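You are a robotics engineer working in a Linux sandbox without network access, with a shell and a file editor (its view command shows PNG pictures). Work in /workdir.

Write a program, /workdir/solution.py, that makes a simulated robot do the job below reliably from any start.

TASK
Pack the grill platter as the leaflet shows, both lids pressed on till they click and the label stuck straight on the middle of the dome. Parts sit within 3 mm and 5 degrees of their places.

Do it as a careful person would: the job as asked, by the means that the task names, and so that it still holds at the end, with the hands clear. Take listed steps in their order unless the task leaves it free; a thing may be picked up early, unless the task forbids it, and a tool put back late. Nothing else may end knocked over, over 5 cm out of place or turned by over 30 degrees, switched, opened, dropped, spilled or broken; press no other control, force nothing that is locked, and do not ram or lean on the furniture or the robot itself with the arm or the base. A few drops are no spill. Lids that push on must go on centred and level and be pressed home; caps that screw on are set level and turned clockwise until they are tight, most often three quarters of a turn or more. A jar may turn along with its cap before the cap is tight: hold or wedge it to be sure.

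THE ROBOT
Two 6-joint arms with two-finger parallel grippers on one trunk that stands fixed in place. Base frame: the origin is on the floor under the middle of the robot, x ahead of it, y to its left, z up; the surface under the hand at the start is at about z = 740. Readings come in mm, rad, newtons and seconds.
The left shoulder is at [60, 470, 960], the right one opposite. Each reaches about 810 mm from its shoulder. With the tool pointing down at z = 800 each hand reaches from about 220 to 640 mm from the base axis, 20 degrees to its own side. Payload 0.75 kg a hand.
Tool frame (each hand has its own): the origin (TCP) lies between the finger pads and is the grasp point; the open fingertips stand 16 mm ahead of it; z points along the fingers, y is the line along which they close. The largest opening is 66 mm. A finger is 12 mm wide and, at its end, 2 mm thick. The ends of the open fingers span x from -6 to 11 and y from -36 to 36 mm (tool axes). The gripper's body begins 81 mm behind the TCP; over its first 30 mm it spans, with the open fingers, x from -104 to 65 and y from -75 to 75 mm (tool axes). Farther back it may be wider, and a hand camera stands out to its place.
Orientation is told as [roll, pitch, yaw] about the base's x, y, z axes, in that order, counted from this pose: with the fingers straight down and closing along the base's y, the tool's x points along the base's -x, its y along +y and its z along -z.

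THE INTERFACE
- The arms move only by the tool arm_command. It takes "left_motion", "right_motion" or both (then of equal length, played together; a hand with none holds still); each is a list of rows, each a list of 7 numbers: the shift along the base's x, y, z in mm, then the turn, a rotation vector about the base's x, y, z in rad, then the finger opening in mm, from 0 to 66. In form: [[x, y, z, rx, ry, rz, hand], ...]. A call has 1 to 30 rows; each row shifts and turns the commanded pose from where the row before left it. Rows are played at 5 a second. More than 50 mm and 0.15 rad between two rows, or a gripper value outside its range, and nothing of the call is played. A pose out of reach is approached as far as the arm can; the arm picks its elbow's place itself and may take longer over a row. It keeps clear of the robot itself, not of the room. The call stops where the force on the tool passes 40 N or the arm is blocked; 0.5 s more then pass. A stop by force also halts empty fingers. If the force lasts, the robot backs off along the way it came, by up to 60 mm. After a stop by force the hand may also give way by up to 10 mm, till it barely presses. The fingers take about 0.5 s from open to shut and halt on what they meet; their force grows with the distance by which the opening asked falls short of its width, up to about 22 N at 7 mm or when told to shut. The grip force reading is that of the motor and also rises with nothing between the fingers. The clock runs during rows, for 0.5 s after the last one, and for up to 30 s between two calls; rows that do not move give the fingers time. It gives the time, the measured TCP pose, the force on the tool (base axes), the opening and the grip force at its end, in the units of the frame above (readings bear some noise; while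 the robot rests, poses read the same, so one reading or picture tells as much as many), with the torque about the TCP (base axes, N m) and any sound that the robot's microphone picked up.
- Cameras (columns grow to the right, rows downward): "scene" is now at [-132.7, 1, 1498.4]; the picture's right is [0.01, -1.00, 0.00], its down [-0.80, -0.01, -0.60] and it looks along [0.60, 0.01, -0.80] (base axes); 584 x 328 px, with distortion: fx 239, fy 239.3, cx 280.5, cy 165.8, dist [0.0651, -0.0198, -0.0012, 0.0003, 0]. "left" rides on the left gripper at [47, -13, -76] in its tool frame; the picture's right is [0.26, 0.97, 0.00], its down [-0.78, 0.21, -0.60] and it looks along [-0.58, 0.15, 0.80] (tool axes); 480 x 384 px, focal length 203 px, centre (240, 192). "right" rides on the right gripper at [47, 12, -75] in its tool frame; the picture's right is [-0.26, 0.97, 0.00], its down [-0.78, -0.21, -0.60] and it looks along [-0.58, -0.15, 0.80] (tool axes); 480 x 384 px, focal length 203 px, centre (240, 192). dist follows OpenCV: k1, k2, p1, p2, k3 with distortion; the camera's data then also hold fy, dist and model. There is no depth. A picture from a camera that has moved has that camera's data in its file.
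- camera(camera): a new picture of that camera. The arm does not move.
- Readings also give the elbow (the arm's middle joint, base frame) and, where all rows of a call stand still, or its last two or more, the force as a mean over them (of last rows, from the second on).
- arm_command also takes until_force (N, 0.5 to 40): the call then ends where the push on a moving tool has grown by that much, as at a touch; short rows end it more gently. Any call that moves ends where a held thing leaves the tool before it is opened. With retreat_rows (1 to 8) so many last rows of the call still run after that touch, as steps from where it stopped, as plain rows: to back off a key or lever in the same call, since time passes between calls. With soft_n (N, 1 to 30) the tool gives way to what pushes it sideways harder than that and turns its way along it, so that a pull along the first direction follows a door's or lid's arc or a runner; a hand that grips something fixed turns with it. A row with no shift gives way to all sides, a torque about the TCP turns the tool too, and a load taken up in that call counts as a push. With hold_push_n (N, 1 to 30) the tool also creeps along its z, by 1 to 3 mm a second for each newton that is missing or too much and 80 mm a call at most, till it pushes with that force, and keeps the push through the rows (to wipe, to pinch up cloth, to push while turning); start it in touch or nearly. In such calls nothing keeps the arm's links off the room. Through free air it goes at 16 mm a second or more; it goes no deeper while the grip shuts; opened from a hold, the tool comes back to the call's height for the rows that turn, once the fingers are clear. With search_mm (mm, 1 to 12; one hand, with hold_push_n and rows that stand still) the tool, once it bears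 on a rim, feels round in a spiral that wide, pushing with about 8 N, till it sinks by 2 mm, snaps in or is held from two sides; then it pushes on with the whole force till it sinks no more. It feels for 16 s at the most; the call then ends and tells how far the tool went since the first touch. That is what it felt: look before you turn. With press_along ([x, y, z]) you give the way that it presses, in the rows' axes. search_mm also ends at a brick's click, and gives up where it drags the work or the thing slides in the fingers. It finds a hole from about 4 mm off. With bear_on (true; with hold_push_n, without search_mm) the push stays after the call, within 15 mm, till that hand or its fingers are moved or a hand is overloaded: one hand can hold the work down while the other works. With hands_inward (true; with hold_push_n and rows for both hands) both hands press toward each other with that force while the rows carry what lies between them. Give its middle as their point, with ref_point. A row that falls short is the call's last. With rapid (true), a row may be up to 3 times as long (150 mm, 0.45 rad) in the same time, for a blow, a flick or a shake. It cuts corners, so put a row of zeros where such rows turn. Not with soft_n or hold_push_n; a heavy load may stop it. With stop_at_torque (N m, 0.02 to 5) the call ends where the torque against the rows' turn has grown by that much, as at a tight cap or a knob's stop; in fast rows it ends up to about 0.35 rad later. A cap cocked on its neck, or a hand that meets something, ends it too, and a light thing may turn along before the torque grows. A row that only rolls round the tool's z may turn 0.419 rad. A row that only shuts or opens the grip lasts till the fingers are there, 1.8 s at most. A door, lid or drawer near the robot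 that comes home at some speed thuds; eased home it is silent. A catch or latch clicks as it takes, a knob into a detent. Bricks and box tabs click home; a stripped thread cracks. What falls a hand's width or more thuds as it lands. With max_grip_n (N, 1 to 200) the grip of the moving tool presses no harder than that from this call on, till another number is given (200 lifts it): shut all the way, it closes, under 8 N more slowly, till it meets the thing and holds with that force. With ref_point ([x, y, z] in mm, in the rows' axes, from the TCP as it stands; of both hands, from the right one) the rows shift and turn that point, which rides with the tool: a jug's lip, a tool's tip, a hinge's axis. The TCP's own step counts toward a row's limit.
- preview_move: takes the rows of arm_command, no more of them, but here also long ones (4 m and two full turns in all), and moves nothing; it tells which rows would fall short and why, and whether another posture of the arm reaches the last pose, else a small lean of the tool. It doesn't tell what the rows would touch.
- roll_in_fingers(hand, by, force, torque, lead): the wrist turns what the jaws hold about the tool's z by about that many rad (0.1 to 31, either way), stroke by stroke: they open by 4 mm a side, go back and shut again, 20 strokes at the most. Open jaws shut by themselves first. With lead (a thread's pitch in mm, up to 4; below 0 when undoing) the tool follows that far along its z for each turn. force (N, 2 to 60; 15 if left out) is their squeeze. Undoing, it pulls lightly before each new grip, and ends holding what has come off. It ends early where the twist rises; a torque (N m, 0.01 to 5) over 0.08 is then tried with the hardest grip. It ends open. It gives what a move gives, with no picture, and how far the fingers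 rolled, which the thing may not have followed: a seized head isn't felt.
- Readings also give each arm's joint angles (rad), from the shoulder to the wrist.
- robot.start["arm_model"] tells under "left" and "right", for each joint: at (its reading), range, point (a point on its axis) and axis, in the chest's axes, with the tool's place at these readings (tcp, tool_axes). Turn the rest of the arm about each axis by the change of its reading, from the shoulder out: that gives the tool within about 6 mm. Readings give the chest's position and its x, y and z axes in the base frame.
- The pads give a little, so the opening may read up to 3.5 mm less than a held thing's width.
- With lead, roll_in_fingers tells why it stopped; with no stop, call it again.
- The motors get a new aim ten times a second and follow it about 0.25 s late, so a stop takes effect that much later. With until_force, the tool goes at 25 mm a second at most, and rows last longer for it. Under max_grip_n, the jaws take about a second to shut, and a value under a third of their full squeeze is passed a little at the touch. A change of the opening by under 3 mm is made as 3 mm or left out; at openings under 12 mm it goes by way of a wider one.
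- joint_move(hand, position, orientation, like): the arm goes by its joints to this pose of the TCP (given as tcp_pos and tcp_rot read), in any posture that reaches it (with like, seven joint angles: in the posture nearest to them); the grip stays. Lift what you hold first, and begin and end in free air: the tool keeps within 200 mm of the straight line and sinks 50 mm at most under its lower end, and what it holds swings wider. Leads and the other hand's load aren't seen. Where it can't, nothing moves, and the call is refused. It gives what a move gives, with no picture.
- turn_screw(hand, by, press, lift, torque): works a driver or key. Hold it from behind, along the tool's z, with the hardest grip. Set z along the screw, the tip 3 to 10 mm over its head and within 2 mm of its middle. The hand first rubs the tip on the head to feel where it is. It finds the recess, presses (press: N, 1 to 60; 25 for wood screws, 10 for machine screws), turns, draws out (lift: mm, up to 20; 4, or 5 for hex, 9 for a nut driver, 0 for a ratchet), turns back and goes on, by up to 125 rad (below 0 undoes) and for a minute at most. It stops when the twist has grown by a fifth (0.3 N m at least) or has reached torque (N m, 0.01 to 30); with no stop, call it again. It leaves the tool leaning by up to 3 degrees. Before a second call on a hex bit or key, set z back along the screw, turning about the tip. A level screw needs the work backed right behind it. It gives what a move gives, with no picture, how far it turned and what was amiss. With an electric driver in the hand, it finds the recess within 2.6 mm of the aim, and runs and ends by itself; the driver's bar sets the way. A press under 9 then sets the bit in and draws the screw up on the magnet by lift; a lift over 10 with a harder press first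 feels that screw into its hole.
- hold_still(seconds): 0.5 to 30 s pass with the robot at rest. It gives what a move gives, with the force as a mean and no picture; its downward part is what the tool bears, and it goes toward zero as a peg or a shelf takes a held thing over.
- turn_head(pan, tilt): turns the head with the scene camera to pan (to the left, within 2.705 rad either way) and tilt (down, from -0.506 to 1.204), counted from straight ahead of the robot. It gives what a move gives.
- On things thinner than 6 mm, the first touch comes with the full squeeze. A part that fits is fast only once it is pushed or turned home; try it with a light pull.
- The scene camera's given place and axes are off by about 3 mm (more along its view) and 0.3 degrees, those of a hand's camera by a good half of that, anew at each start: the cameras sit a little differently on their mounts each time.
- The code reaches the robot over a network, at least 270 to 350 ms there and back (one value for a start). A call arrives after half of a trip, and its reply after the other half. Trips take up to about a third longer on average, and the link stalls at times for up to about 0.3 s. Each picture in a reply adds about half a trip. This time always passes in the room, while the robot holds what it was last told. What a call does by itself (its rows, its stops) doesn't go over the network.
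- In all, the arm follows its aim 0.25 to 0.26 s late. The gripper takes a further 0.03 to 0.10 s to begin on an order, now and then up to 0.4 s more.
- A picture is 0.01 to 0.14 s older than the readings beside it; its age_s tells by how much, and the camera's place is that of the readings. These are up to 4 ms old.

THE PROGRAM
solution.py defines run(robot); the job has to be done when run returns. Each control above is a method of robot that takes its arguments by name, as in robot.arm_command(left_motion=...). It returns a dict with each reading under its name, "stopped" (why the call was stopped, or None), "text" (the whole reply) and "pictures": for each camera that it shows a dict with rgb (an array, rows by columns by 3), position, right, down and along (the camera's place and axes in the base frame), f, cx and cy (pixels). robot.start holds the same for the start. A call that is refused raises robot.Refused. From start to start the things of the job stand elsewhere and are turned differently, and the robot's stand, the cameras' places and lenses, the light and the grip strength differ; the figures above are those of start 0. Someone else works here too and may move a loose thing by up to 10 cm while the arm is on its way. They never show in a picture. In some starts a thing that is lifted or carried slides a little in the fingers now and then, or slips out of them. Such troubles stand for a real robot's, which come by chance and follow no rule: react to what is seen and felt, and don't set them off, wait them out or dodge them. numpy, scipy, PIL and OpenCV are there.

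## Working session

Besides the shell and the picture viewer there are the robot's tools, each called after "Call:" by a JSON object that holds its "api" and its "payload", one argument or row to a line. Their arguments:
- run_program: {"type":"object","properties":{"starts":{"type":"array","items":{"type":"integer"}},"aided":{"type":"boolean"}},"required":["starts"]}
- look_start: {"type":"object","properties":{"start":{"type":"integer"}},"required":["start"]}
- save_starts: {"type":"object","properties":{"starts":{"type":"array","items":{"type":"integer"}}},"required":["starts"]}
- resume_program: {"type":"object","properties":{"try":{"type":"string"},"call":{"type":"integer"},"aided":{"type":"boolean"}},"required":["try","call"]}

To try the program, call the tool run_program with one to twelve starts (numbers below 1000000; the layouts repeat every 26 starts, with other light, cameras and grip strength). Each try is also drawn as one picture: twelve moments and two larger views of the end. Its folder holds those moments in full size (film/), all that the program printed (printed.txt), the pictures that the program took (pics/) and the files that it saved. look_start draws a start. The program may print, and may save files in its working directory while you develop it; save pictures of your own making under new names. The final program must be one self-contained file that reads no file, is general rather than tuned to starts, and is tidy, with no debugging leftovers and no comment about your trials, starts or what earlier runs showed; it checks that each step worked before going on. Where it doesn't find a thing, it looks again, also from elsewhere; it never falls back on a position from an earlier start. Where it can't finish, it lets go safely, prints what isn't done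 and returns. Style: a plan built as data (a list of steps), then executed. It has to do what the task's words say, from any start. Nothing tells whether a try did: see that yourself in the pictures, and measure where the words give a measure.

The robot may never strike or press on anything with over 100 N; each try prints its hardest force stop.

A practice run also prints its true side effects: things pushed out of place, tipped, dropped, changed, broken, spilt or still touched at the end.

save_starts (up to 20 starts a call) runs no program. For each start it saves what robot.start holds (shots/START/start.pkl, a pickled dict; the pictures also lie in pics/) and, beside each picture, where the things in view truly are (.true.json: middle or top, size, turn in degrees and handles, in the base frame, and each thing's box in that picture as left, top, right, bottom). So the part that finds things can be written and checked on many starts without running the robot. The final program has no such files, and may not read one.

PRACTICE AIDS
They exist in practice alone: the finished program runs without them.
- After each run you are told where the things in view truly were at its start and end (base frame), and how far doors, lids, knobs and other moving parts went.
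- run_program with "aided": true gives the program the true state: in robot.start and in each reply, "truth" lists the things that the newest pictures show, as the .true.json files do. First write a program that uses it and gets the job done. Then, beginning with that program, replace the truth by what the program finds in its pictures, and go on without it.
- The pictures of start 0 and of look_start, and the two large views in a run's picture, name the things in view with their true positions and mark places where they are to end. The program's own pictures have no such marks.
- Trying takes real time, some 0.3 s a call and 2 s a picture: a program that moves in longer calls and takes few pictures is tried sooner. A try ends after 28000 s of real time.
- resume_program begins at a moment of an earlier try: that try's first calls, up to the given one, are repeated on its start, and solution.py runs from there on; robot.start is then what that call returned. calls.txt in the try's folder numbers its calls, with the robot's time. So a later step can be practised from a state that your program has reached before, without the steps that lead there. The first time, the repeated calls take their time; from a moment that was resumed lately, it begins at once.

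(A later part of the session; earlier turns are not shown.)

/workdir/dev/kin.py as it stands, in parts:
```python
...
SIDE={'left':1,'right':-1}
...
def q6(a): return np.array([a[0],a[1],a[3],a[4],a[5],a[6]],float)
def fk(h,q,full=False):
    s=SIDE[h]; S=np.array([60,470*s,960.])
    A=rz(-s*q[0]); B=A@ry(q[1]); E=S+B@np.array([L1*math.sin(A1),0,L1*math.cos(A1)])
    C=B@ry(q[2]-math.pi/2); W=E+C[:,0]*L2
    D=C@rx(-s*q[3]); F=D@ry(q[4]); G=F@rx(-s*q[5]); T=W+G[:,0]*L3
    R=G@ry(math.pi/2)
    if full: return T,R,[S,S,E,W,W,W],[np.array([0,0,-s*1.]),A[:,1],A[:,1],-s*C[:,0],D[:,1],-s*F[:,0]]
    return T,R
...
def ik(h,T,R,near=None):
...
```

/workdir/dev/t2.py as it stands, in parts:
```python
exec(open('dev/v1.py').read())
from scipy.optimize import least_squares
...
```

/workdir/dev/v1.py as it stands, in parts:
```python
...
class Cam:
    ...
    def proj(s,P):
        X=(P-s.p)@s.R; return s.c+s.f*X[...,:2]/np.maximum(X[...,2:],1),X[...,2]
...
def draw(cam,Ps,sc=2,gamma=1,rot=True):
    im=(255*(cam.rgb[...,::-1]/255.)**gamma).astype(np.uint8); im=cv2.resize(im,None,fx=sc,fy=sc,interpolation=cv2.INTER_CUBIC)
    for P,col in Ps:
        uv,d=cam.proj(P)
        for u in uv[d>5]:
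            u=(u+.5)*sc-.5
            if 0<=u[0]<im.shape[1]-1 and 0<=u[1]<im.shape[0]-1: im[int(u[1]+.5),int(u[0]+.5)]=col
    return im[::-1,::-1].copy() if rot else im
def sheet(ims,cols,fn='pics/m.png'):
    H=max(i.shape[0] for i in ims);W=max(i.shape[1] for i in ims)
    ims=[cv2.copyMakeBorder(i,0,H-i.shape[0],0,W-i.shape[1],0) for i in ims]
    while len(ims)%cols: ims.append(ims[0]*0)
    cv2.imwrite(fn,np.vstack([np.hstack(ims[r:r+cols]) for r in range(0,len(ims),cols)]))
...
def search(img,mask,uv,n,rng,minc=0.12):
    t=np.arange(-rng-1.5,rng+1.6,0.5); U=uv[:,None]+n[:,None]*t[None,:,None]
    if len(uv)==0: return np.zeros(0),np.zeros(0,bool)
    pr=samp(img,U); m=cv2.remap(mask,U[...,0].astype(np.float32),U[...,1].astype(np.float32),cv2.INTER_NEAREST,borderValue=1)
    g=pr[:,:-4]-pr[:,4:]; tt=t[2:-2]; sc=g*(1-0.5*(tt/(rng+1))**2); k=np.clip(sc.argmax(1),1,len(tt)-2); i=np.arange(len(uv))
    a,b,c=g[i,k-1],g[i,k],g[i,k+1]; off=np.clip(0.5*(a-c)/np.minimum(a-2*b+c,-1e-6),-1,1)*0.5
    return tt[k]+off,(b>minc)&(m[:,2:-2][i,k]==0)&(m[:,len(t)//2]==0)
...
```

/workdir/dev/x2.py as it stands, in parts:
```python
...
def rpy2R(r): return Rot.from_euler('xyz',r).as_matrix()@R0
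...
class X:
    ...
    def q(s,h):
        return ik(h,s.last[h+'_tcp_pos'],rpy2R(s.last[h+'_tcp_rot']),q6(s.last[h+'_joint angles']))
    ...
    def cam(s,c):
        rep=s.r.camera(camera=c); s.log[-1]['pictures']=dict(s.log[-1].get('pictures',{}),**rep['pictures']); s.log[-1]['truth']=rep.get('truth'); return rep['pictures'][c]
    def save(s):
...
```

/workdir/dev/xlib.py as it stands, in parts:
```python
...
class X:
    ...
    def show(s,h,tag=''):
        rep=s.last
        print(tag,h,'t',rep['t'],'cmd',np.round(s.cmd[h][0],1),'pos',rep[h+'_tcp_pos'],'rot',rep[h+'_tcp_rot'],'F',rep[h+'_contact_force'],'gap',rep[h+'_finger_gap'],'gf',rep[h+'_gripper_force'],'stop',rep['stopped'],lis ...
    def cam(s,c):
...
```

Call:
{"api": "run_program", "payload": {
  "starts": [0,8,5],
  "aided": true
}}

```text
start 0: the program ran to its end; ended at 243 s after 176 calls; force stops 0; side effects: none; picture: runs/008_start0/film.png
truly, at the start (base frame, mm): platter tray middle [523.0, 217.0, 753.0], turned -88.0 degrees; plain patty middle [299.0, -54.0, 757.0], turned -88.0 degrees; cheese-topped patty middle [389.0, -51.0, 758.0], turned -88.0 degrees; plain patty middle [302.0, -139.0, 757.0], turned -88.0 degrees; cheese-topped patty middle [392.0, -136.0, 758.0], turned -88.0 degrees; plain patty middle [305.0, -224.0, 757.0], turned -88.0 degrees; cheese-topped patty middle [394.0, -221.0, 758.0], turned -88.0 degrees; beef sausage middle [282.0, 247.0, 759.0], turned -94.0 degrees; beef sausage middle [273.0, 107.0, 759.0], turned -94.0 degrees; beef sausage middle [331.0, 244.0, 759.0], turned -94.0 degrees; beef sausage middle [323.0, 104.0, 759.0], turned -94.0 degrees; butter cup middle [517.0, -30.0, 756.0], turned -73.0 degrees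; platter label middle [540.0, -171.0, 815.0], turned -73.0 degrees; cup lid middle [606.0, -3.0, 745.0], turned -76.0 degrees; clear dome lid middle [491.0, 563.0, 771.0], turned 1.0 degrees; sausage board middle [302.0, 176.0, 744.0], turned -94.0 degrees
truly, at the end (base frame, mm): platter tray middle [523.0, 217.0, 753.0], turned -88.0 degrees; plain patty middle [299.0, -54.0, 757.0], turned -88.0 degrees; cheese-topped patty middle [389.0, -51.0, 758.0], turned -88.0 degrees; plain patty middle [302.0, -139.0, 757.0], turned -88.0 degrees; cheese-topped patty middle [392.0, -136.0, 758.0], turned -88.0 degrees; plain patty middle [305.0, -224.0, 757.0], turned -88.0 degrees; cheese-topped patty middle [394.0, -221.0, 758.0], turned -88.0 degrees; beef sausage middle [282.0, 247.0, 759.0], turned -94.0 degrees; beef sausage middle [273.0, 107.0, 759.0], turned -94.0 degrees; beef sausage middle [331.0, 244.0, 759.0], turned -94.0 degrees; beef sausage middle [323.0, 104.0, 759.0], turned -94.0 degrees; butter cup middle [517.0, -30.0, 756.0], turned -73.0 degrees; platter label middle [540.0, -171.0, 815.0], turned -73.0 degrees; cup lid middle [606.0, -3.0, 745.0], turned -76.0 degrees; clear dome lid middle [491.0, 563.0, 771.0], turned 1.0 degrees; sausage board middle [302.0, 176.0, 744.0], turned -94.0 degrees

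start 8: the program ran to its end; ended at 228 s after 166 calls; force stops 0; side effects: none; picture: runs/008_start8/film.png
truly, at the start (base frame, mm): platter tray middle [501.0, 214.0, 753.0], turned -93.0 degrees; plain patty middle [313.0, -72.0, 757.0], turned -92.0 degrees; cheese-topped patty middle [403.0, -75.0, 758.0], turned -92.0 degrees; plain patty middle [311.0, -157.0, 757.0], turned -92.0 degrees; cheese-topped patty middle [401.0, -160.0, 758.0], turned -92.0 degrees; plain patty middle [309.0, -242.0, 757.0], turned -92.0 degrees; cheese-topped patty middle [399.0, -245.0, 758.0], turned -92.0 degrees; beef sausage middle [267.0, 262.0, 759.0], turned -86.0 degrees; beef sausage middle [276.0, 123.0, 759.0], turned -86.0 degrees; beef sausage middle [317.0, 266.0, 759.0], turned -86.0 degrees; beef sausage middle [326.0, 126.0, 759.0], turned -86.0 degrees; butter cup middle [499.0, -29.0, 756.0], turned -85.0 degrees; platter label middle [516.0, -151.0, 815.0], turned -99.0 degrees; cup lid middle [614.0, -35.0, 745.0], turned -98.0 degrees; clear dome lid middle [532.0, 527.0, 771.0], turned -2.0 degrees; patty board middle [356.0, -158.0, 744.0], turned -92.0 degrees
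truly, at the end (base frame, mm): platter tray middle [501.0, 214.0, 753.0], turned -93.0 degrees; plain patty middle [313.0, -72.0, 757.0], turned -92.0 degrees; cheese-topped patty middle [403.0, -75.0, 758.0], turned -92.0 degrees; plain patty middle [311.0, -157.0, 757.0], turned -92.0 degrees; cheese-topped patty middle [401.0, -160.0, 758.0], turned -92.0 degrees; plain patty middle [309.0, -242.0, 757.0], turned -92.0 degrees; cheese-topped patty middle [399.0, -245.0, 758.0], turned -92.0 degrees; beef sausage middle [267.0, 262.0, 759.0], turned -86.0 degrees; beef sausage middle [276.0, 123.0, 759.0], turned -86.0 degrees; beef sausage middle [317.0, 266.0, 759.0], turned -86.0 degrees; beef sausage middle [326.0, 126.0, 759.0], turned -86.0 degrees; butter cup middle [499.0, -29.0, 756.0], turned -85.0 degrees; platter label middle [516.0, -151.0, 815.0], turned -99.0 degrees; cup lid middle [614.0, -35.0, 745.0], turned -98.0 degrees; clear dome lid middle [532.0, 527.0, 771.0], turned -2.0 degrees; sausage board middle [297.0, 194.0, 744.0], turned -86.0 degrees

start 5: the program ran to its end; ended at 246 s after 176 calls; force stops 0; side effects: none; picture: runs/008_start5/film.png
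truly, at the start (base frame, mm): platter tray middle [521.0, 183.0, 753.0], turned -88.0 degrees; plain patty middle [288.0, -64.0, 757.0], turned -85.0 degrees; cheese-topped patty middle [378.0, -57.0, 758.0], turned -85.0 degrees; plain patty middle [295.0, -149.0, 757.0], turned -85.0 degrees; cheese-topped patty middle [385.0, -142.0, 758.0], turned -85.0 degrees; plain patty middle [302.0, -234.0, 757.0], turned -85.0 degrees; cheese-topped patty middle [392.0, -226.0, 758.0], turned -85.0 degrees; beef sausage middle [279.0, 278.0, 759.0], turned -91.0 degrees; beef sausage middle [277.0, 138.0, 759.0], turned -91.0 degrees; beef sausage middle [329.0, 277.0, 759.0], turned -91.0 degrees; beef sausage middle [327.0, 137.0, 759.0], turned -91.0 degrees; butter cup middle [505.0, -42.0, 756.0], turned -99.0 degrees; platter label middle [667.0, -144.0, 815.0], turned -86.0 degrees; cup lid middle [600.0, -32.0, 745.0], turned -105.0 degrees; clear dome lid middle [439.0, 558.0, 771.0], turned -2.0 degrees; sausage board middle [303.0, 207.0, 744.0], turned -91.0 degrees
truly, at the end (base frame, mm): platter tray middle [521.0, 183.0, 753.0], turned -88.0 degrees; plain patty middle [288.0, -64.0, 757.0], turned -85.0 degrees; cheese-topped patty middle [378.0, -57.0, 758.0], turned -85.0 degrees; plain patty middle [295.0, -149.0, 757.0], turned -85.0 degrees; cheese-topped patty middle [385.0, -142.0, 758.0], turned -85.0 degrees; plain patty middle [302.0, -234.0, 757.0], turned -85.0 degrees; cheese-topped patty middle [392.0, -226.0, 758.0], turned -85.0 degrees; beef sausage middle [279.0, 278.0, 759.0], turned -91.0 degrees; beef sausage middle [277.0, 138.0, 759.0], turned -91.0 degrees; beef sausage middle [329.0, 277.0, 759.0], turned -91.0 degrees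; beef sausage middle [327.0, 137.0, 759.0], turned -91.0 degrees; butter cup middle [505.0, -42.0, 756.0], turned -99.0 degrees; platter label middle [667.0, -144.0, 815.0], turned -86.0 degrees; cup lid middle [600.0, -32.0, 745.0], turned -105.0 degrees; clear dome lid middle [439.0, 558.0, 771.0], turned -2.0 degrees; sausage board middle [303.0, 207.0, 744.0], turned -91.0 degrees
```

```bash
ls /workdir/runs
```

```text
002_start1
004_start0
005_start0
006_start0
007_start0
008_start0
008_start5
008_start8
```

```bash
cd /workdir; cat > dev/t.py <<'E'
exec(open('dev/v1.py').read())
L=pickle.load(open('runs/008_start0/log.pkl','rb'))
F=[(h,l[h+'_finger_gap'],Cam(l['pictures'][h])) for l in L[1:] if l['tag']=='fing' for h in l['pictures']]
print([(h,g) for h,g,c in F])
ims=[]
for k in (0,3,5,7,10,12):
    im=draw(F[k][2],[],1.25,.6,rot=False)
    for u in range(0,480,40): cv2.putText(im,str(u),(int(u*1.25),10),0,.35,(0,0,255)); im[:,int(u*1.25)][::4]=(0,0,255)
    for v in range(0,384,40): cv2.putText(im,str(v),(0,int(v*1.25)),0,.35,(0,0,255)); im[int(v*1.25)][::4]=(0,0,255)
    ims.append(im)
sheet(ims,3)
E
python3 dev/t.py
```

```text
[('left', 66.0), ('left', 52.0), ('left', 38.0), ('left', 24.1), ('left', 10.0), ('left', 0.0), ('left', 65.5), ('right', 66.0), ('right', 52.0), ('right', 38.0), ('right', 24.1), ('right', 10.0), ('right', 0.0), ('right', 65.7)]
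```

View /workdir/pics/m.png

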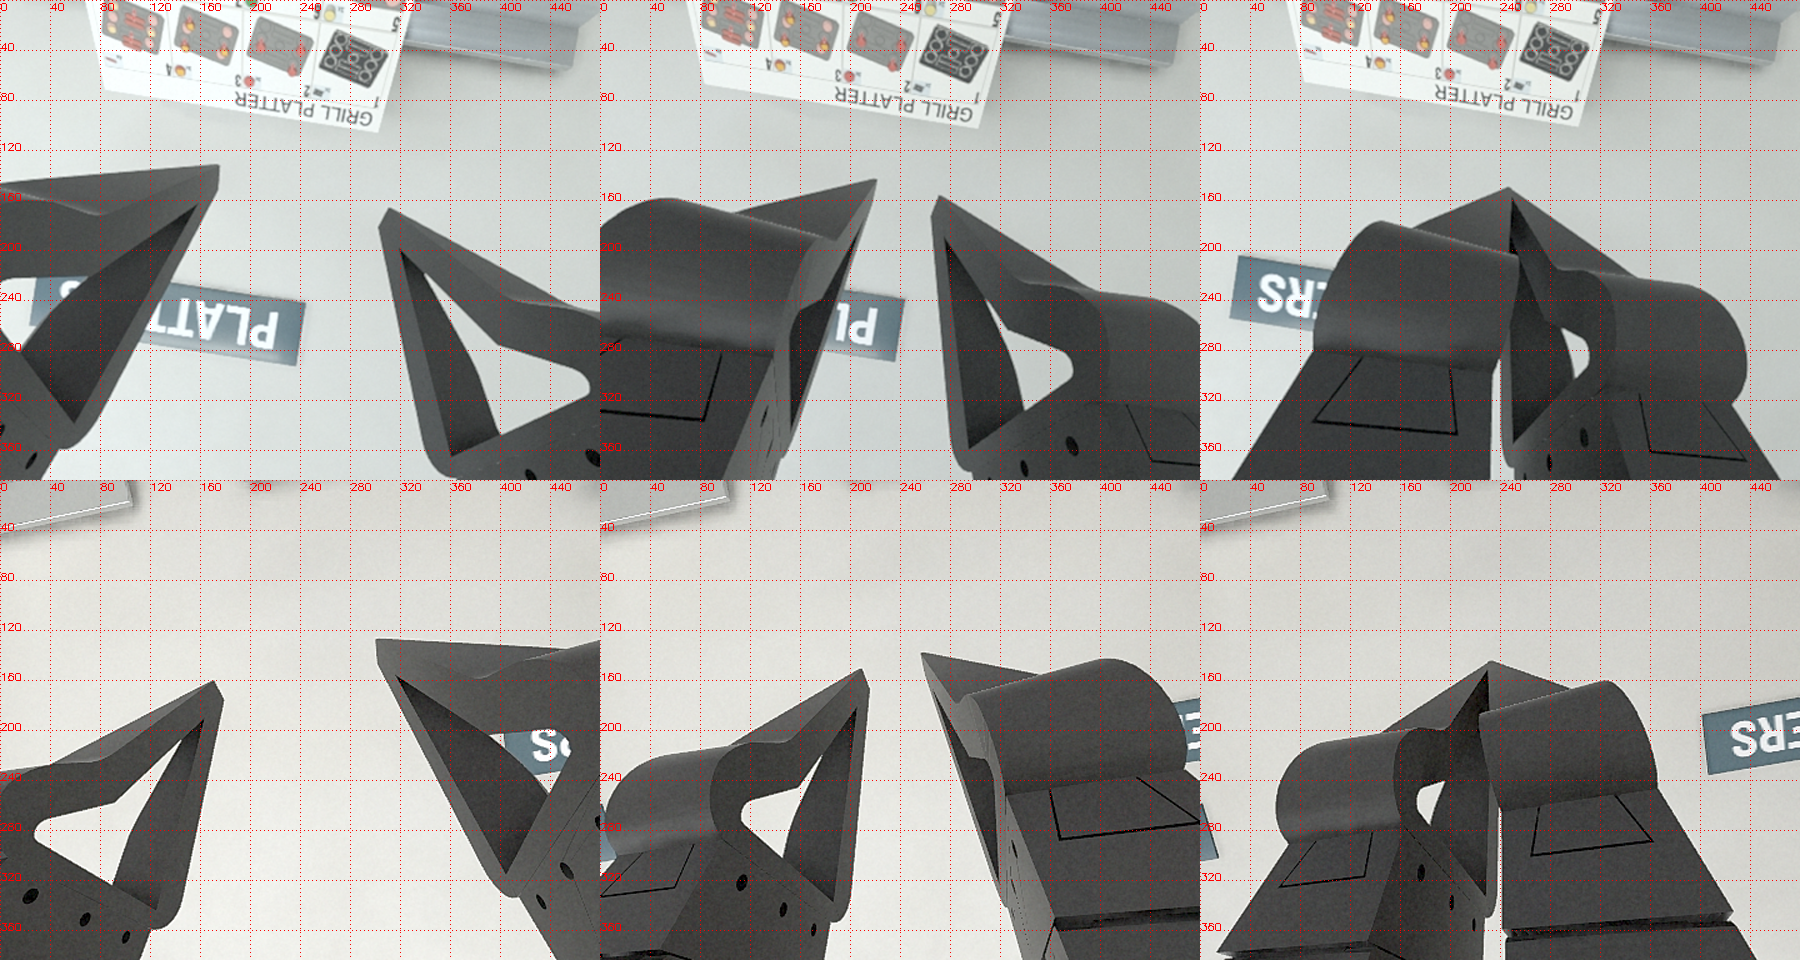

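```bash
cd /workdir; cat > dev/t.py <<'E'
exec(open('dev/v1.py').read()); exec(open('dev/kin.py').read()+open('dev/x2.py').read())
D=[]
for s in (0,8,5):
  for l in pickle.load(open(f'runs/008_start{s}/log.pkl','rb'))[1:]:
    if l['tag']=='fing':
      for h in l['pictures']:
        c=Cam(l['pictures'][h]); R=rpy2R(l[h+'_tcp_rot']); c.p=R.T@(c.p-l[h+'_tcp_pos']); c.R=R.T@c.R
        g=c.rgb.astype(float); m=((g.mean(2)<70)&(g[...,2]-g[...,0]<12)).astype(np.uint8); m[:110]=0
        m=cv2.morphologyEx(m,cv2.MORPH_OPEN,np.ones((2,2),np.uint8))
        n,lab=cv2.connectedComponents(1-m,connectivity=4); big=np.isin(lab,[lab[0,240],lab[100,0],lab[100,479]]); 
        D.append((s,h,l[h+'_finger_gap'],c,m,big))
for s,h,g,c,m,big in D:
    if g>65.9: print(s,h,c.p.round(1),c.R.T.round(3).tolist())
rng=np.random.default_rng(0)
A=np.array([[4,0,16],[-4,0,16],[4,2,16],[-4,2,16],[-25,0,-55],[-25,25,-55],[20,0,-45],[20,25,-45]],float)
B=np.array([[28,0,-48],[28,18,-48],[22,0,-42],[22,20,-42],[32,0,-55],[32,18,-55],[-25,0,-55],[-25,25,-55],[-25,0,-70],[30,0,-68],[30,22,-68]],float)
def mask(parts,c,g):
    m=np.zeros((192,240),np.uint8)
    for sg in(1,-1):
        for V in parts:
            uv,d=c.proj((V+[0,g/2,0])*[1,sg,1]); cv2.fillConvexPoly(m,cv2.convexHull(np.clip(uv*2,-8000,8000).astype(np.int32)),1,shift=2)
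    return m
S=[(g,c,m[::2,::2]>0,big[::2,::2]) for s,h,g,c,m,big in D if g>65.9 or 23<g<25 or g<1 or 51<g<53]
def cost(x):
    p=[x[:8],x[8:]]; t=0
    for g,c,m,big in S:
        k=mask(p,c,g)>0; t+=3*np.count_nonzero(m&~k)+np.count_nonzero(k&big)
    return t
x=np.vstack([A,B]); b=cost(x)
for it in range(14000):
    y=x.copy(); i=rng.integers(len(x)); y[i]+=rng.normal(size=3)*rng.choice([.3,1,3]); y[:,1]=np.maximum(y[:,1],0); y[:4,2]=16; y[:2,1]=0
    v=cost(y)
    if v<=b: x,b=y,v
print(b/len(S),x.round(0).astype(int).tolist(),x[:4].round(1))
ims=[]
for k in (0,3,5,7,8,12):
    s,h,g,c,m,big=D[k]; im=draw(c,[],1,.6,rot=False); k=cv2.resize(mask([x[:8],x[8:]],c,g),(480,384)); cv2.drawContours(im,cv2.findContours(k,0,1)[0],-1,(0,0,255)); ims.append(im)
sheet(ims,3)
# tips over starts
for h in ('left','right'):
    T=[]
    for s in range(26):
        im=pickle.load(open(f'shots/{s}/start.pkl','rb'))['pictures'][h]
        st=pickle.load(open(f'shots/{s}/start.pkl','rb')); R=rpy2R(st[h+'_tcp_rot']); T.append(R.T@(np.array(im['position'])-st[h+'_tcp_pos']))
    print(h,np.mean(T,0),np.std(T,0))
E
time python3 dev/t.py
```

```text
0 left [ 48.2 -12.2 -75.4] [[0.256, 0.967, -0.0], [-0.776, 0.206, -0.597], [-0.577, 0.153, 0.802]]
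0 right [ 47.4  11.8 -76. ] [[-0.255, 0.967, -0.001], [-0.777, -0.206, -0.595], [-0.576, -0.151, 0.803]]
8 left [ 47.9 -12.7 -74.6] [[0.254, 0.967, -0.001], [-0.776, 0.203, -0.597], [-0.577, 0.152, 0.803]]
8 right [ 46.4  12.2 -75.4] [[-0.258, 0.966, -0.0], [-0.775, -0.207, -0.597], [-0.577, -0.154, 0.802]]
5 left [ 48.2 -12.7 -74.5] [[0.257, 0.967, 0.001], [-0.774, 0.206, -0.599], [-0.58, 0.153, 0.8]]
5 right [ 46.6  12.4 -75.1] [[-0.254, 0.967, 0.0], [-0.775, -0.204, -0.599], [-0.579, -0.153, 0.801]]
5 right [ 46.5  12.2 -75. ] [[-0.255, 0.967, -0.001], [-0.774, -0.205, -0.599], [-0.579, -0.152, 0.801]]
2429.12 [[9, 0, 16], [6, 0, 16], [-27, 68, 16], [-3, 0, 16], [-26, 5, -53], [-34, 44, -79], [-8, 24, -65], [18, 34, -40], [-52, 64, -78], [26, 18, -42], [18, 6, -38], [-11, 24, -69], [34, 9, -56], [29, 24, -50], [-21, 6, -56], [-50, 33, -87], [-15, 5, -76], [32, 6, -73], [8, 33, -75]] [[  8.8   0.   16. ]
 [  5.6   0.   16. ]
 [-26.9  68.2  16. ]
 [ -2.9   0.   16. ]]
left [ 47.127 -12.532 -74.171] [0.263 0.31  0.266]
right [ 47.08   12.412 -75.555] [0.596 0.63  0.154]
real	0m45.409s
user	0m45.288s
sys	0m0.135s
```

View /workdir/pics/m.png

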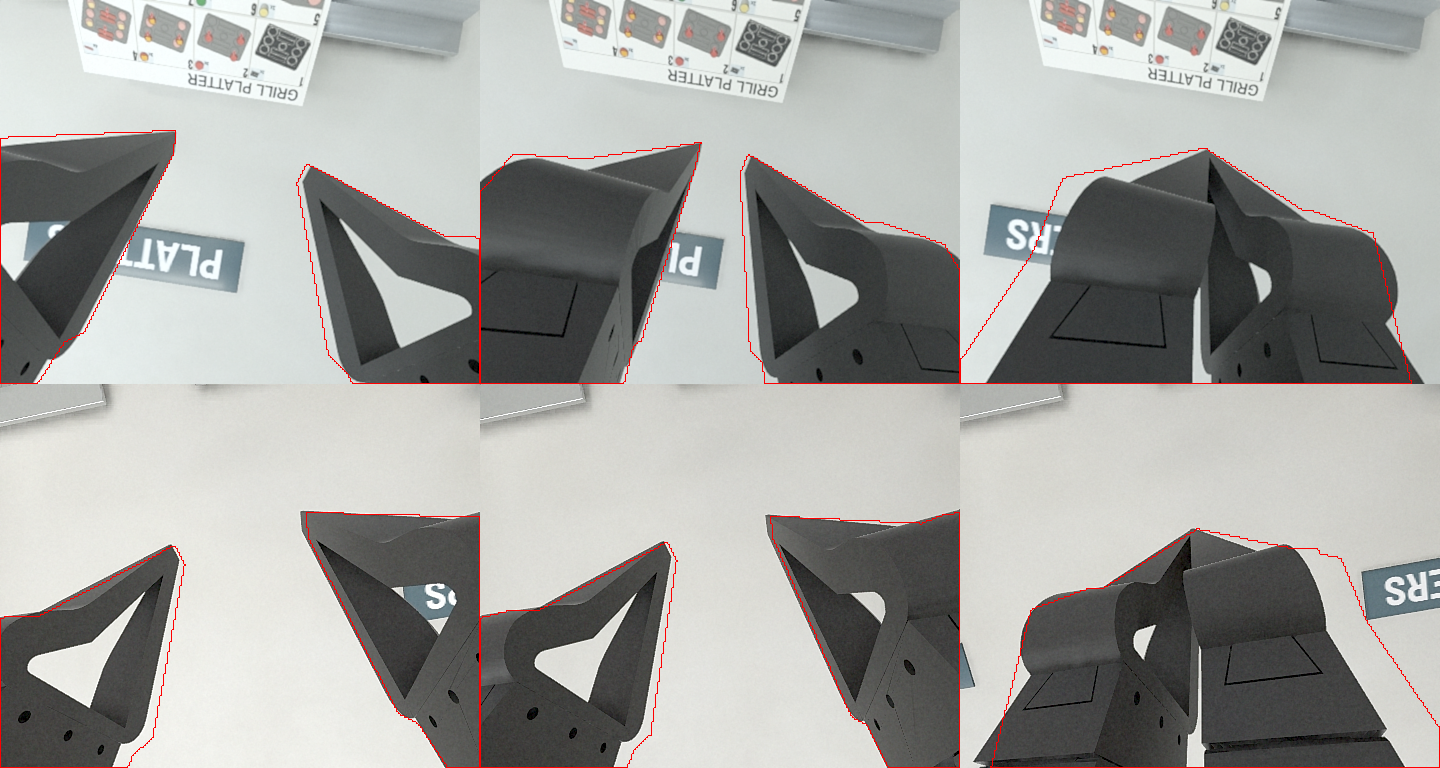

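```bash
cd /workdir; mkdir -p src; cat > src/a_geom.py <<'E'
import math

import cv2
import numpy as np
from scipy.spatial.transform import Rotation

TABLE = 740.0
UP = np.array([0.0, 0.0, 1.0])
POINTING_DOWN = np.diag([-1.0, 1.0, -1.0])


class Trouble(Exception):
    """A step did not work out."""


# ---------------------------------------------------------------- geometry

def rot_x(a):
    c, s = math.cos(a), math.sin(a)
    return np.array([[1, 0, 0], [0, c, -s], [0, s, c]])


def rot_y(a):
    c, s = math.cos(a), math.sin(a)
    return np.array([[c, 0, s], [0, 1, 0], [-s, 0, c]])


def rot_z(a):
    c, s = math.cos(a), math.sin(a)
    return np.array([[c, -s, 0], [s, c, 0], [0, 0, 1]])


def exp_rot(w):
    return Rotation.from_rotvec(w).as_matrix()


def log_rot(R):
    return Rotation.from_matrix(R).as_rotvec()


def frame(p=(0, 0, 0), R=None):
    T = np.eye(4)
    T[:3, 3] = p
    if R is not None:
        T[:3, :3] = R
    return T


def inv(T):
    return frame(-T[:3, :3].T @ T[:3, 3], T[:3, :3].T)


def apply(T, P):
    return np.asarray(P, float) @ T[:3, :3].T + T[:3, 3]


def shifted(T, d):
    return frame(T[:3, 3] + d, T[:3, :3])


def nudged(T, d):
    """T shifted by d[:3] and turned about its own origin by d[3:]."""
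    return frame(T[:3, 3] + d[:3], exp_rot(d[3:]) @ T[:3, :3])


def gap_between(A, B):
    """The shift and turn that take A to B."""
    return np.r_[B[:3, 3] - A[:3, 3], log_rot(B[:3, :3] @ A[:3, :3].T)]


def yaw_of(T):
    return math.atan2(T[1, 0], T[0, 0])


def tilt_of(T):
    return math.acos(min(1.0, abs(T[2, 2])))


def wrap(a, period=2 * math.pi):
    return (a + period / 2) % period - period / 2


def norm(v):
    return float(np.linalg.norm(v))


def leaning(heading, tilt):
    """Tool axes: fingers down, leaning forward by tilt toward heading, the camera trailing."""
    return rot_z(heading) @ rot_y(-tilt) @ POINTING_DOWN


def outline(a, b, r, z, step=4.0):
    """Points and outward normals round a rectangle of half sides a, b and corner radius r."""
    points, normals = [], []
    corners = np.array([(1, 1), (-1, 1), (-1, -1), (1, -1), (1, 1)]) * [a - r, b - r]
    for k in range(4):
        n = int(r * math.pi / 2 / step) + 1
        for t in (np.arange(n) + 0.5) / n:
            d = np.array([math.cos((k + t) * math.pi / 2), math.sin((k + t) * math.pi / 2)])
            points.append(corners[k] + r * d)
            normals.append(d)
        d = np.array([math.cos((k + 1) * math.pi / 2), math.sin((k + 1) * math.pi / 2)])
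        n = int(norm(corners[k + 1] - corners[k]) / step)
        for t in (np.arange(n) + 0.5) / max(n, 1):
            points.append(corners[k] + (corners[k + 1] - corners[k]) * t + r * d)
            normals.append(d)
    return np.c_[points, np.full(len(points), z)], np.c_[normals, np.zeros(len(points))]


def lathe(*profile):
    """Vertices of a round body given as (radius, height) pairs."""
    return np.vstack([outline(r, r, r, z, r / 8)[0] for r, z in profile])


def box(x0, x1, y0, y1, z0, z1):
    return np.array([(x, y, z) for x in (x0, x1) for y in (y0, y1) for z in (z0, z1)], float)


# ---------------------------------------------------------------- kinematics

class Chain:
    """One arm's links, measured from the robot's arm model."""

    def __init__(self, model, chest):
        point, at = np.array(model["point"]), model["at"]
        self.side = 1 if point[1][1] > 0 else -1
        self.shoulder = point[1] + np.round(chest)
        upper = point[3] - point[1]
        self.upper = norm(upper)
        outward = rot_z(-self.side * at[0])[:, 0]
        self.crank = math.atan2(upper @ outward, upper[2]) - at[1]
        self.fore = norm(point[5] - point[3])
        self.hand = norm(np.array(model["tcp"]) - point[5])
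        self.limits = np.delete(np.array(model["range"]), 2, 0)

    def links(self, q):
        """The tool's frame, and a point on each joint's axis with its direction."""
        s = self.side
        waist = rot_z(-s * q[0])
        elbow = self.shoulder + waist @ rot_y(q[1] + self.crank)[:, 2] * self.upper
        fore = waist @ rot_y(q[1] + q[2] - math.pi / 2)
        wrist = elbow + fore[:, 0] * self.fore
        rolled = fore @ rot_x(-s * q[3])
        hand = rolled @ rot_y(q[4])
        tool = frame(wrist + hand[:, 0] * self.hand, hand @ rot_x(-s * q[5]) @ rot_y(math.pi / 2))
        points = np.array([self.shoulder, self.shoulder, elbow, wrist, wrist, wrist])
        axes = np.array([-s * UP, waist[:, 1], waist[:, 1], -s * fore[:, 0], rolled[:, 1], -s * hand[:, 0]])
        return tool, points, axes

    def tool(self, q):
        return self.links(q)[0]

    def jacobian(self, q, at):
        _, points, axes = self.links(q)
        return np.c_[np.cross(axes, at - points), axes].T

    def stretch(self, T):
        """How far the wrist is from the shoulder, as a share of the arm's length."""
        return norm(T[:3, 3] - T[:3, 2] * self.hand - self.shoulder) / (self.upper + self.fore)

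    def solve(self, T, near=None):
        """Joint angles for a tool frame, or None; without near, the wrist is bent downward."""
        s, a, b = self.side, self.upper, self.fore
        w = T[:3, 3] - T[:3, 2] * self.hand - self.shoulder
        d = norm(w)
        if not 30 < d < a + b - 0.01:
            return None
        heading, rise = math.atan2(w[1], w[0]), math.asin(w[2] / d)
        q1 = math.pi / 2 - rise - math.acos((a * a + d * d - b * b) / (2 * a * d)) - self.crank
        dip = math.acos((b * b + d * d - a * a) / (2 * b * d)) - rise
        M = (rot_z(heading) @ rot_y(dip)).T @ T[:3, :3] @ rot_y(-math.pi / 2)
        both = [np.array([-s * heading, q1, dip + math.pi / 2 - q1,
                          -s * math.atan2(k * M[1, 0], -k * M[2, 0]),
                          k * math.acos(np.clip(M[0, 0], -1, 1)),
                          -s * math.atan2(k * M[0, 1], k * M[0, 2])]) for k in (1, -1)]
        return both[0] if near is None else min(both, key=lambda q: np.abs(q - near).sum())

    def allows(self, q, margin=0.06):
        return q is not None and bool(np.all((q > self.limits[:, 0] + margin) & (q < self.limits[:, 1] - margin)))
E
cat > dev/t.py <<'E'
exec(open('dev/v1.py').read()); exec(open('dev/kin.py').read()+open('dev/x2.py').read())
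from scipy.optimize import least_squares
D=[];ids={}
def add(s,h,l):
    c=Cam(l['pictures'][h]); sg=1 if h=='left' else -1
    c.p=np.array([47.2,-12.4*sg,-75.2]); M=np.array([[0.2555*sg,0.9668,0],[-0.7755,0.205*sg,-0.597],[-0.5775,0.1526*sg,0.802]]).T; u,_,vt=np.linalg.svd(M); c.R=u@vt; c.p0=c.p.copy(); c.R0=c.R.copy()
    g=cv2.GaussianBlur(c.rgb.astype(np.float32).mean(2),(0,0),.6); D.append((ids.setdefault((s,h),len(ids)),l[h+'_finger_gap'],c,-g/100))
for s in (0,8,5):
  for l in pickle.load(open(f'runs/008_start{s}/log.pkl','rb'))[1:]:
    if l['tag']=='fing':
      for h in l['pictures']:
        if l[h+'_finger_gap']>20: add(s,h,l)
for s in range(26):
    l=pickle.load(open(f'shots/{s}/start.pkl','rb'))
    for h in('left','right'): add(s,h,l)
# lines: far edge, tip edge, near edge
V=np.array([[-3,0,16],[-20,0,-40],[-3,0,16],[9,0,16],[9,1.5,16],[14,15,-15]],float)
ts=[np.linspace(.06,.9,24),np.linspace(.25,.75,5),np.linspace(.08,.9,16)]
def pts(V,g):
    P=np.vstack([V[2*k]+(V[2*k+1]-V[2*k])*t[:,None] for k,t in enumerate(ts)]); T=np.vstack([np.tile(V[2*k+1]-V[2*k],(len(t),1)) for k,t in enumerate(ts)])
    P=P+[0,g/2,0]; return np.vstack([P,P*[1,-1,1]]),np.vstack([T,T*[1,-1,1]])
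mt=np.zeros((len(ids),6)); Z=np.zeros((384,480),np.uint8)
def setc(c,m): c.p=c.p0+m[:3]; c.R=Rot.from_rotvec(m[3:]/100).as_matrix()@c.R0
for rng in (12,8,5,3,2,2):
    obs=[]
    for k,g,c,im in D:
        setc(c,mt[k]); P,T=pts(V,g); uv,_=c.proj(P); e=c.proj(P+T*.01)[0]-uv; n=np.c_[e[:,1],-e[:,0]]; n/=np.linalg.norm(n,axis=1)[:,None]
        h=len(P)//2; cen=c.proj(np.array([[0,g/2+4,-10],[0,-g/2-4,-10]]))[0].repeat(h,0); n*=np.sign(((uv-cen)*n).sum(1))[:,None]
        o,ok=search(im,Z,uv,n,rng,.3); obs.append((ok,n,uv+n*o[:,None]))
    V0=V.copy()
    def res(x):
        W=x[:18].reshape(6,3); m=x[18:].reshape(-1,6); r=[]
        for (k,g,c,im),(ok,n,T) in zip(D,obs):
            setc(c,m[k]); r.append(((c.proj(pts(W,g)[0])[0]-T)*n).sum(1)[ok])
        return np.concatenate(r+[(m/[1.5,1.5,1.5,.3,.3,.3]).ravel()*.5,m.mean(0)*30,((W-V0)*[[.3,.3,9]]*1).ravel()*[1,1,1,1,1,1,1,1,.03,1,1,.03,1,1,1,1,1,1]])
    s=least_squares(res,np.r_[V.ravel(),mt.ravel()],loss='soft_l1',f_scale=.4,max_nfev=5); V=s.x[:18].reshape(6,3); mt=s.x[18:].reshape(-1,6)
    print(rng,np.median(abs(s.fun)).round(2),V.round(1).tolist())
print(mt.std(0)); print(mt[:6])
E
time python3 dev/t.py
```

```text
12 1.21 [[-3.1, 0.1, 16.1], [-18.4, 4.2, -40.4], [-3.0, -0.3, 16.2], [9.0, -0.4, 16.2], [7.8, 1.3, 15.9], [14.5, 15.4, -14.9]]
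8 0.66 [[-2.7, 0.4, 16.1], [-19.4, 4.4, -40.2], [-3.0, 0.1, 16.1], [9.0, -0.0, 16.1], [8.3, 1.6, 15.9], [14.6, 15.5, -14.8]]
5 0.45 [[-2.5, 0.4, 16.0], [-19.7, 4.6, -40.1], [-3.0, -0.0, 16.1], [9.0, -0.2, 16.2], [8.6, 1.8, 16.0], [14.6, 15.6, -14.8]]
3 0.38 [[-2.5, 0.5, 16.0], [-19.8, 4.6, -40.1], [-3.0, -0.0, 16.1], [9.0, -0.2, 16.2], [8.6, 1.8, 16.0], [14.6, 15.6, -14.8]]
2 0.16 [[-1.8, 0.3, 16.1], [-21.7, 5.6, -40.1], [-3.0, 0.1, 16.7], [9.0, 0.2, 16.9], [8.3, 2.8, 16.0], [14.6, 15.6, -14.8]]
2 0.13 [[-1.8, 0.2, 16.1], [-21.7, 5.6, -40.1], [-3.0, 0.1, 16.7], [9.0, 0.2, 16.9], [8.2, 2.8, 16.0], [14.6, 15.6, -14.8]]
[1.512 1.06  1.709 0.408 0.416 0.367]
[[ 0.244 -1.386  2.539 -0.069  0.124 -0.264]
 [-0.035  2.112 -2.995  0.036 -0.059  0.184]
 [ 4.01  -2.865 -5.977  0.256  0.202  0.043]
 [ 2.597  0.844 -2.717 -0.215  0.237  0.197]
 [-1.568  0.726  1.151 -0.284  0.072  0.024]
 [-2.012 -3.112  2.642 -0.201 -0.234 -0.22 ]]
real	0m32.841s
user	0m36.310s
sys	0m0.805s
```

```bash
cd /workdir; cat > dev/t.py <<'E'
exec(open('dev/kin.py').read()+open('dev/x2.py').read())
np.set_printoptions(precision=1,suppress=True,linewidth=170,formatter={'float':lambda v:'%6.1f'%v})
for s in (0,8,5):
  L=pickle.load(open(f'runs/008_start{s}/log.pkl','rb'))
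  for h in SIDE:
    rows=[]
    for a,b in zip(L[1:],L[2:]):
        if b['tag'] not in('cal','up') or np.allclose(a['qc'][h],b['qc'][h]): continue
        q=ik(h,b[h+'_tcp_pos'],rpy2R(b[h+'_tcp_rot']),q6(b[h+'_joint angles'])); T,R,P,A=fk(h,q,True)
        com=T-R[:,2]*110; lev=np.array([np.cross(ax,com-p)[2] for p,ax in zip(P,A)])/1000
        rows.append((b['qc'][h]-q,b['qc'][h]-a['qc'][h],lev))
    e,d,lev=map(np.array,zip(*rows)); o=''
    for j in range(6):
        k=abs(d[:,j])>(.06 if j==1 else .03); sg=np.sign(d[k,j]); X=np.c_[sg,np.ones(k.sum()),lev[k,j]+.0,sg*abs(lev[k,j])][:,:(4 if j in(1,2) else 3 if j==4 else 2)]
        if j in(1,2): X[:,2]+=.45 if j==1 else .3; X[:,3]-=sg*(.45 if j==1 else .3)
        c=np.linalg.lstsq(X,e[k,j]*1000,rcond=None)[0]; o+=f' j{j}:{np.round(c,0).astype(int).tolist()}±{np.std(e[k,j]*1000-X@c):.1f}'
    print(s,h,o)
E
python3 dev/t.py
```

```text
0 left  j0:[4, 0]±3.2 j1:[18, -22, 43, 26]±6.8 j2:[11, -9, 69, 34]±8.6 j3:[3, 0]±3.6 j4:[4, 1, 2]±5.5 j5:[4, -1]±5.1
0 right  j0:[3, 0]±4.6 j1:[17, -21, 48, 22]±3.7 j2:[8, -10, 51, 8]±5.6 j3:[5, -2]±1.8 j4:[5, 1, 101]±5.7 j5:[2, -1]±6.5
8 left  j0:[3, 0]±2.5 j1:[18, -21, 53, 33]±3.3 j2:[7, -8, -63, -79]±4.5 j3:[-1, -3]±5.5 j4:[4, 2, 102]±4.1 j5:[0, 2]±7.3
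8 right  j0:[3, 0]±3.4 j1:[18, -23, 69, 23]±3.1 j2:[7, -5, -55, -51]±4.0 j3:[2, 1]±3.1 j4:[3, 1, 139]±4.0 j5:[2, -2]±4.7
5 left  j0:[2, -1]±2.5 j1:[20, -22, 47, 25]±3.5 j2:[5, -11, 108, -5]±5.6 j3:[3, 0]±4.0 j4:[4, 1, 14]±4.9 j5:[5, 0]±4.8
5 right  j0:[5, 0]±2.7 j1:[18, -23, 45, 23]±4.0 j2:[5, -8, 37, -69]±7.0 j3:[1, 1]±2.6 j4:[5, 1, -121]±4.9 j5:[0, -3]±4.2
```

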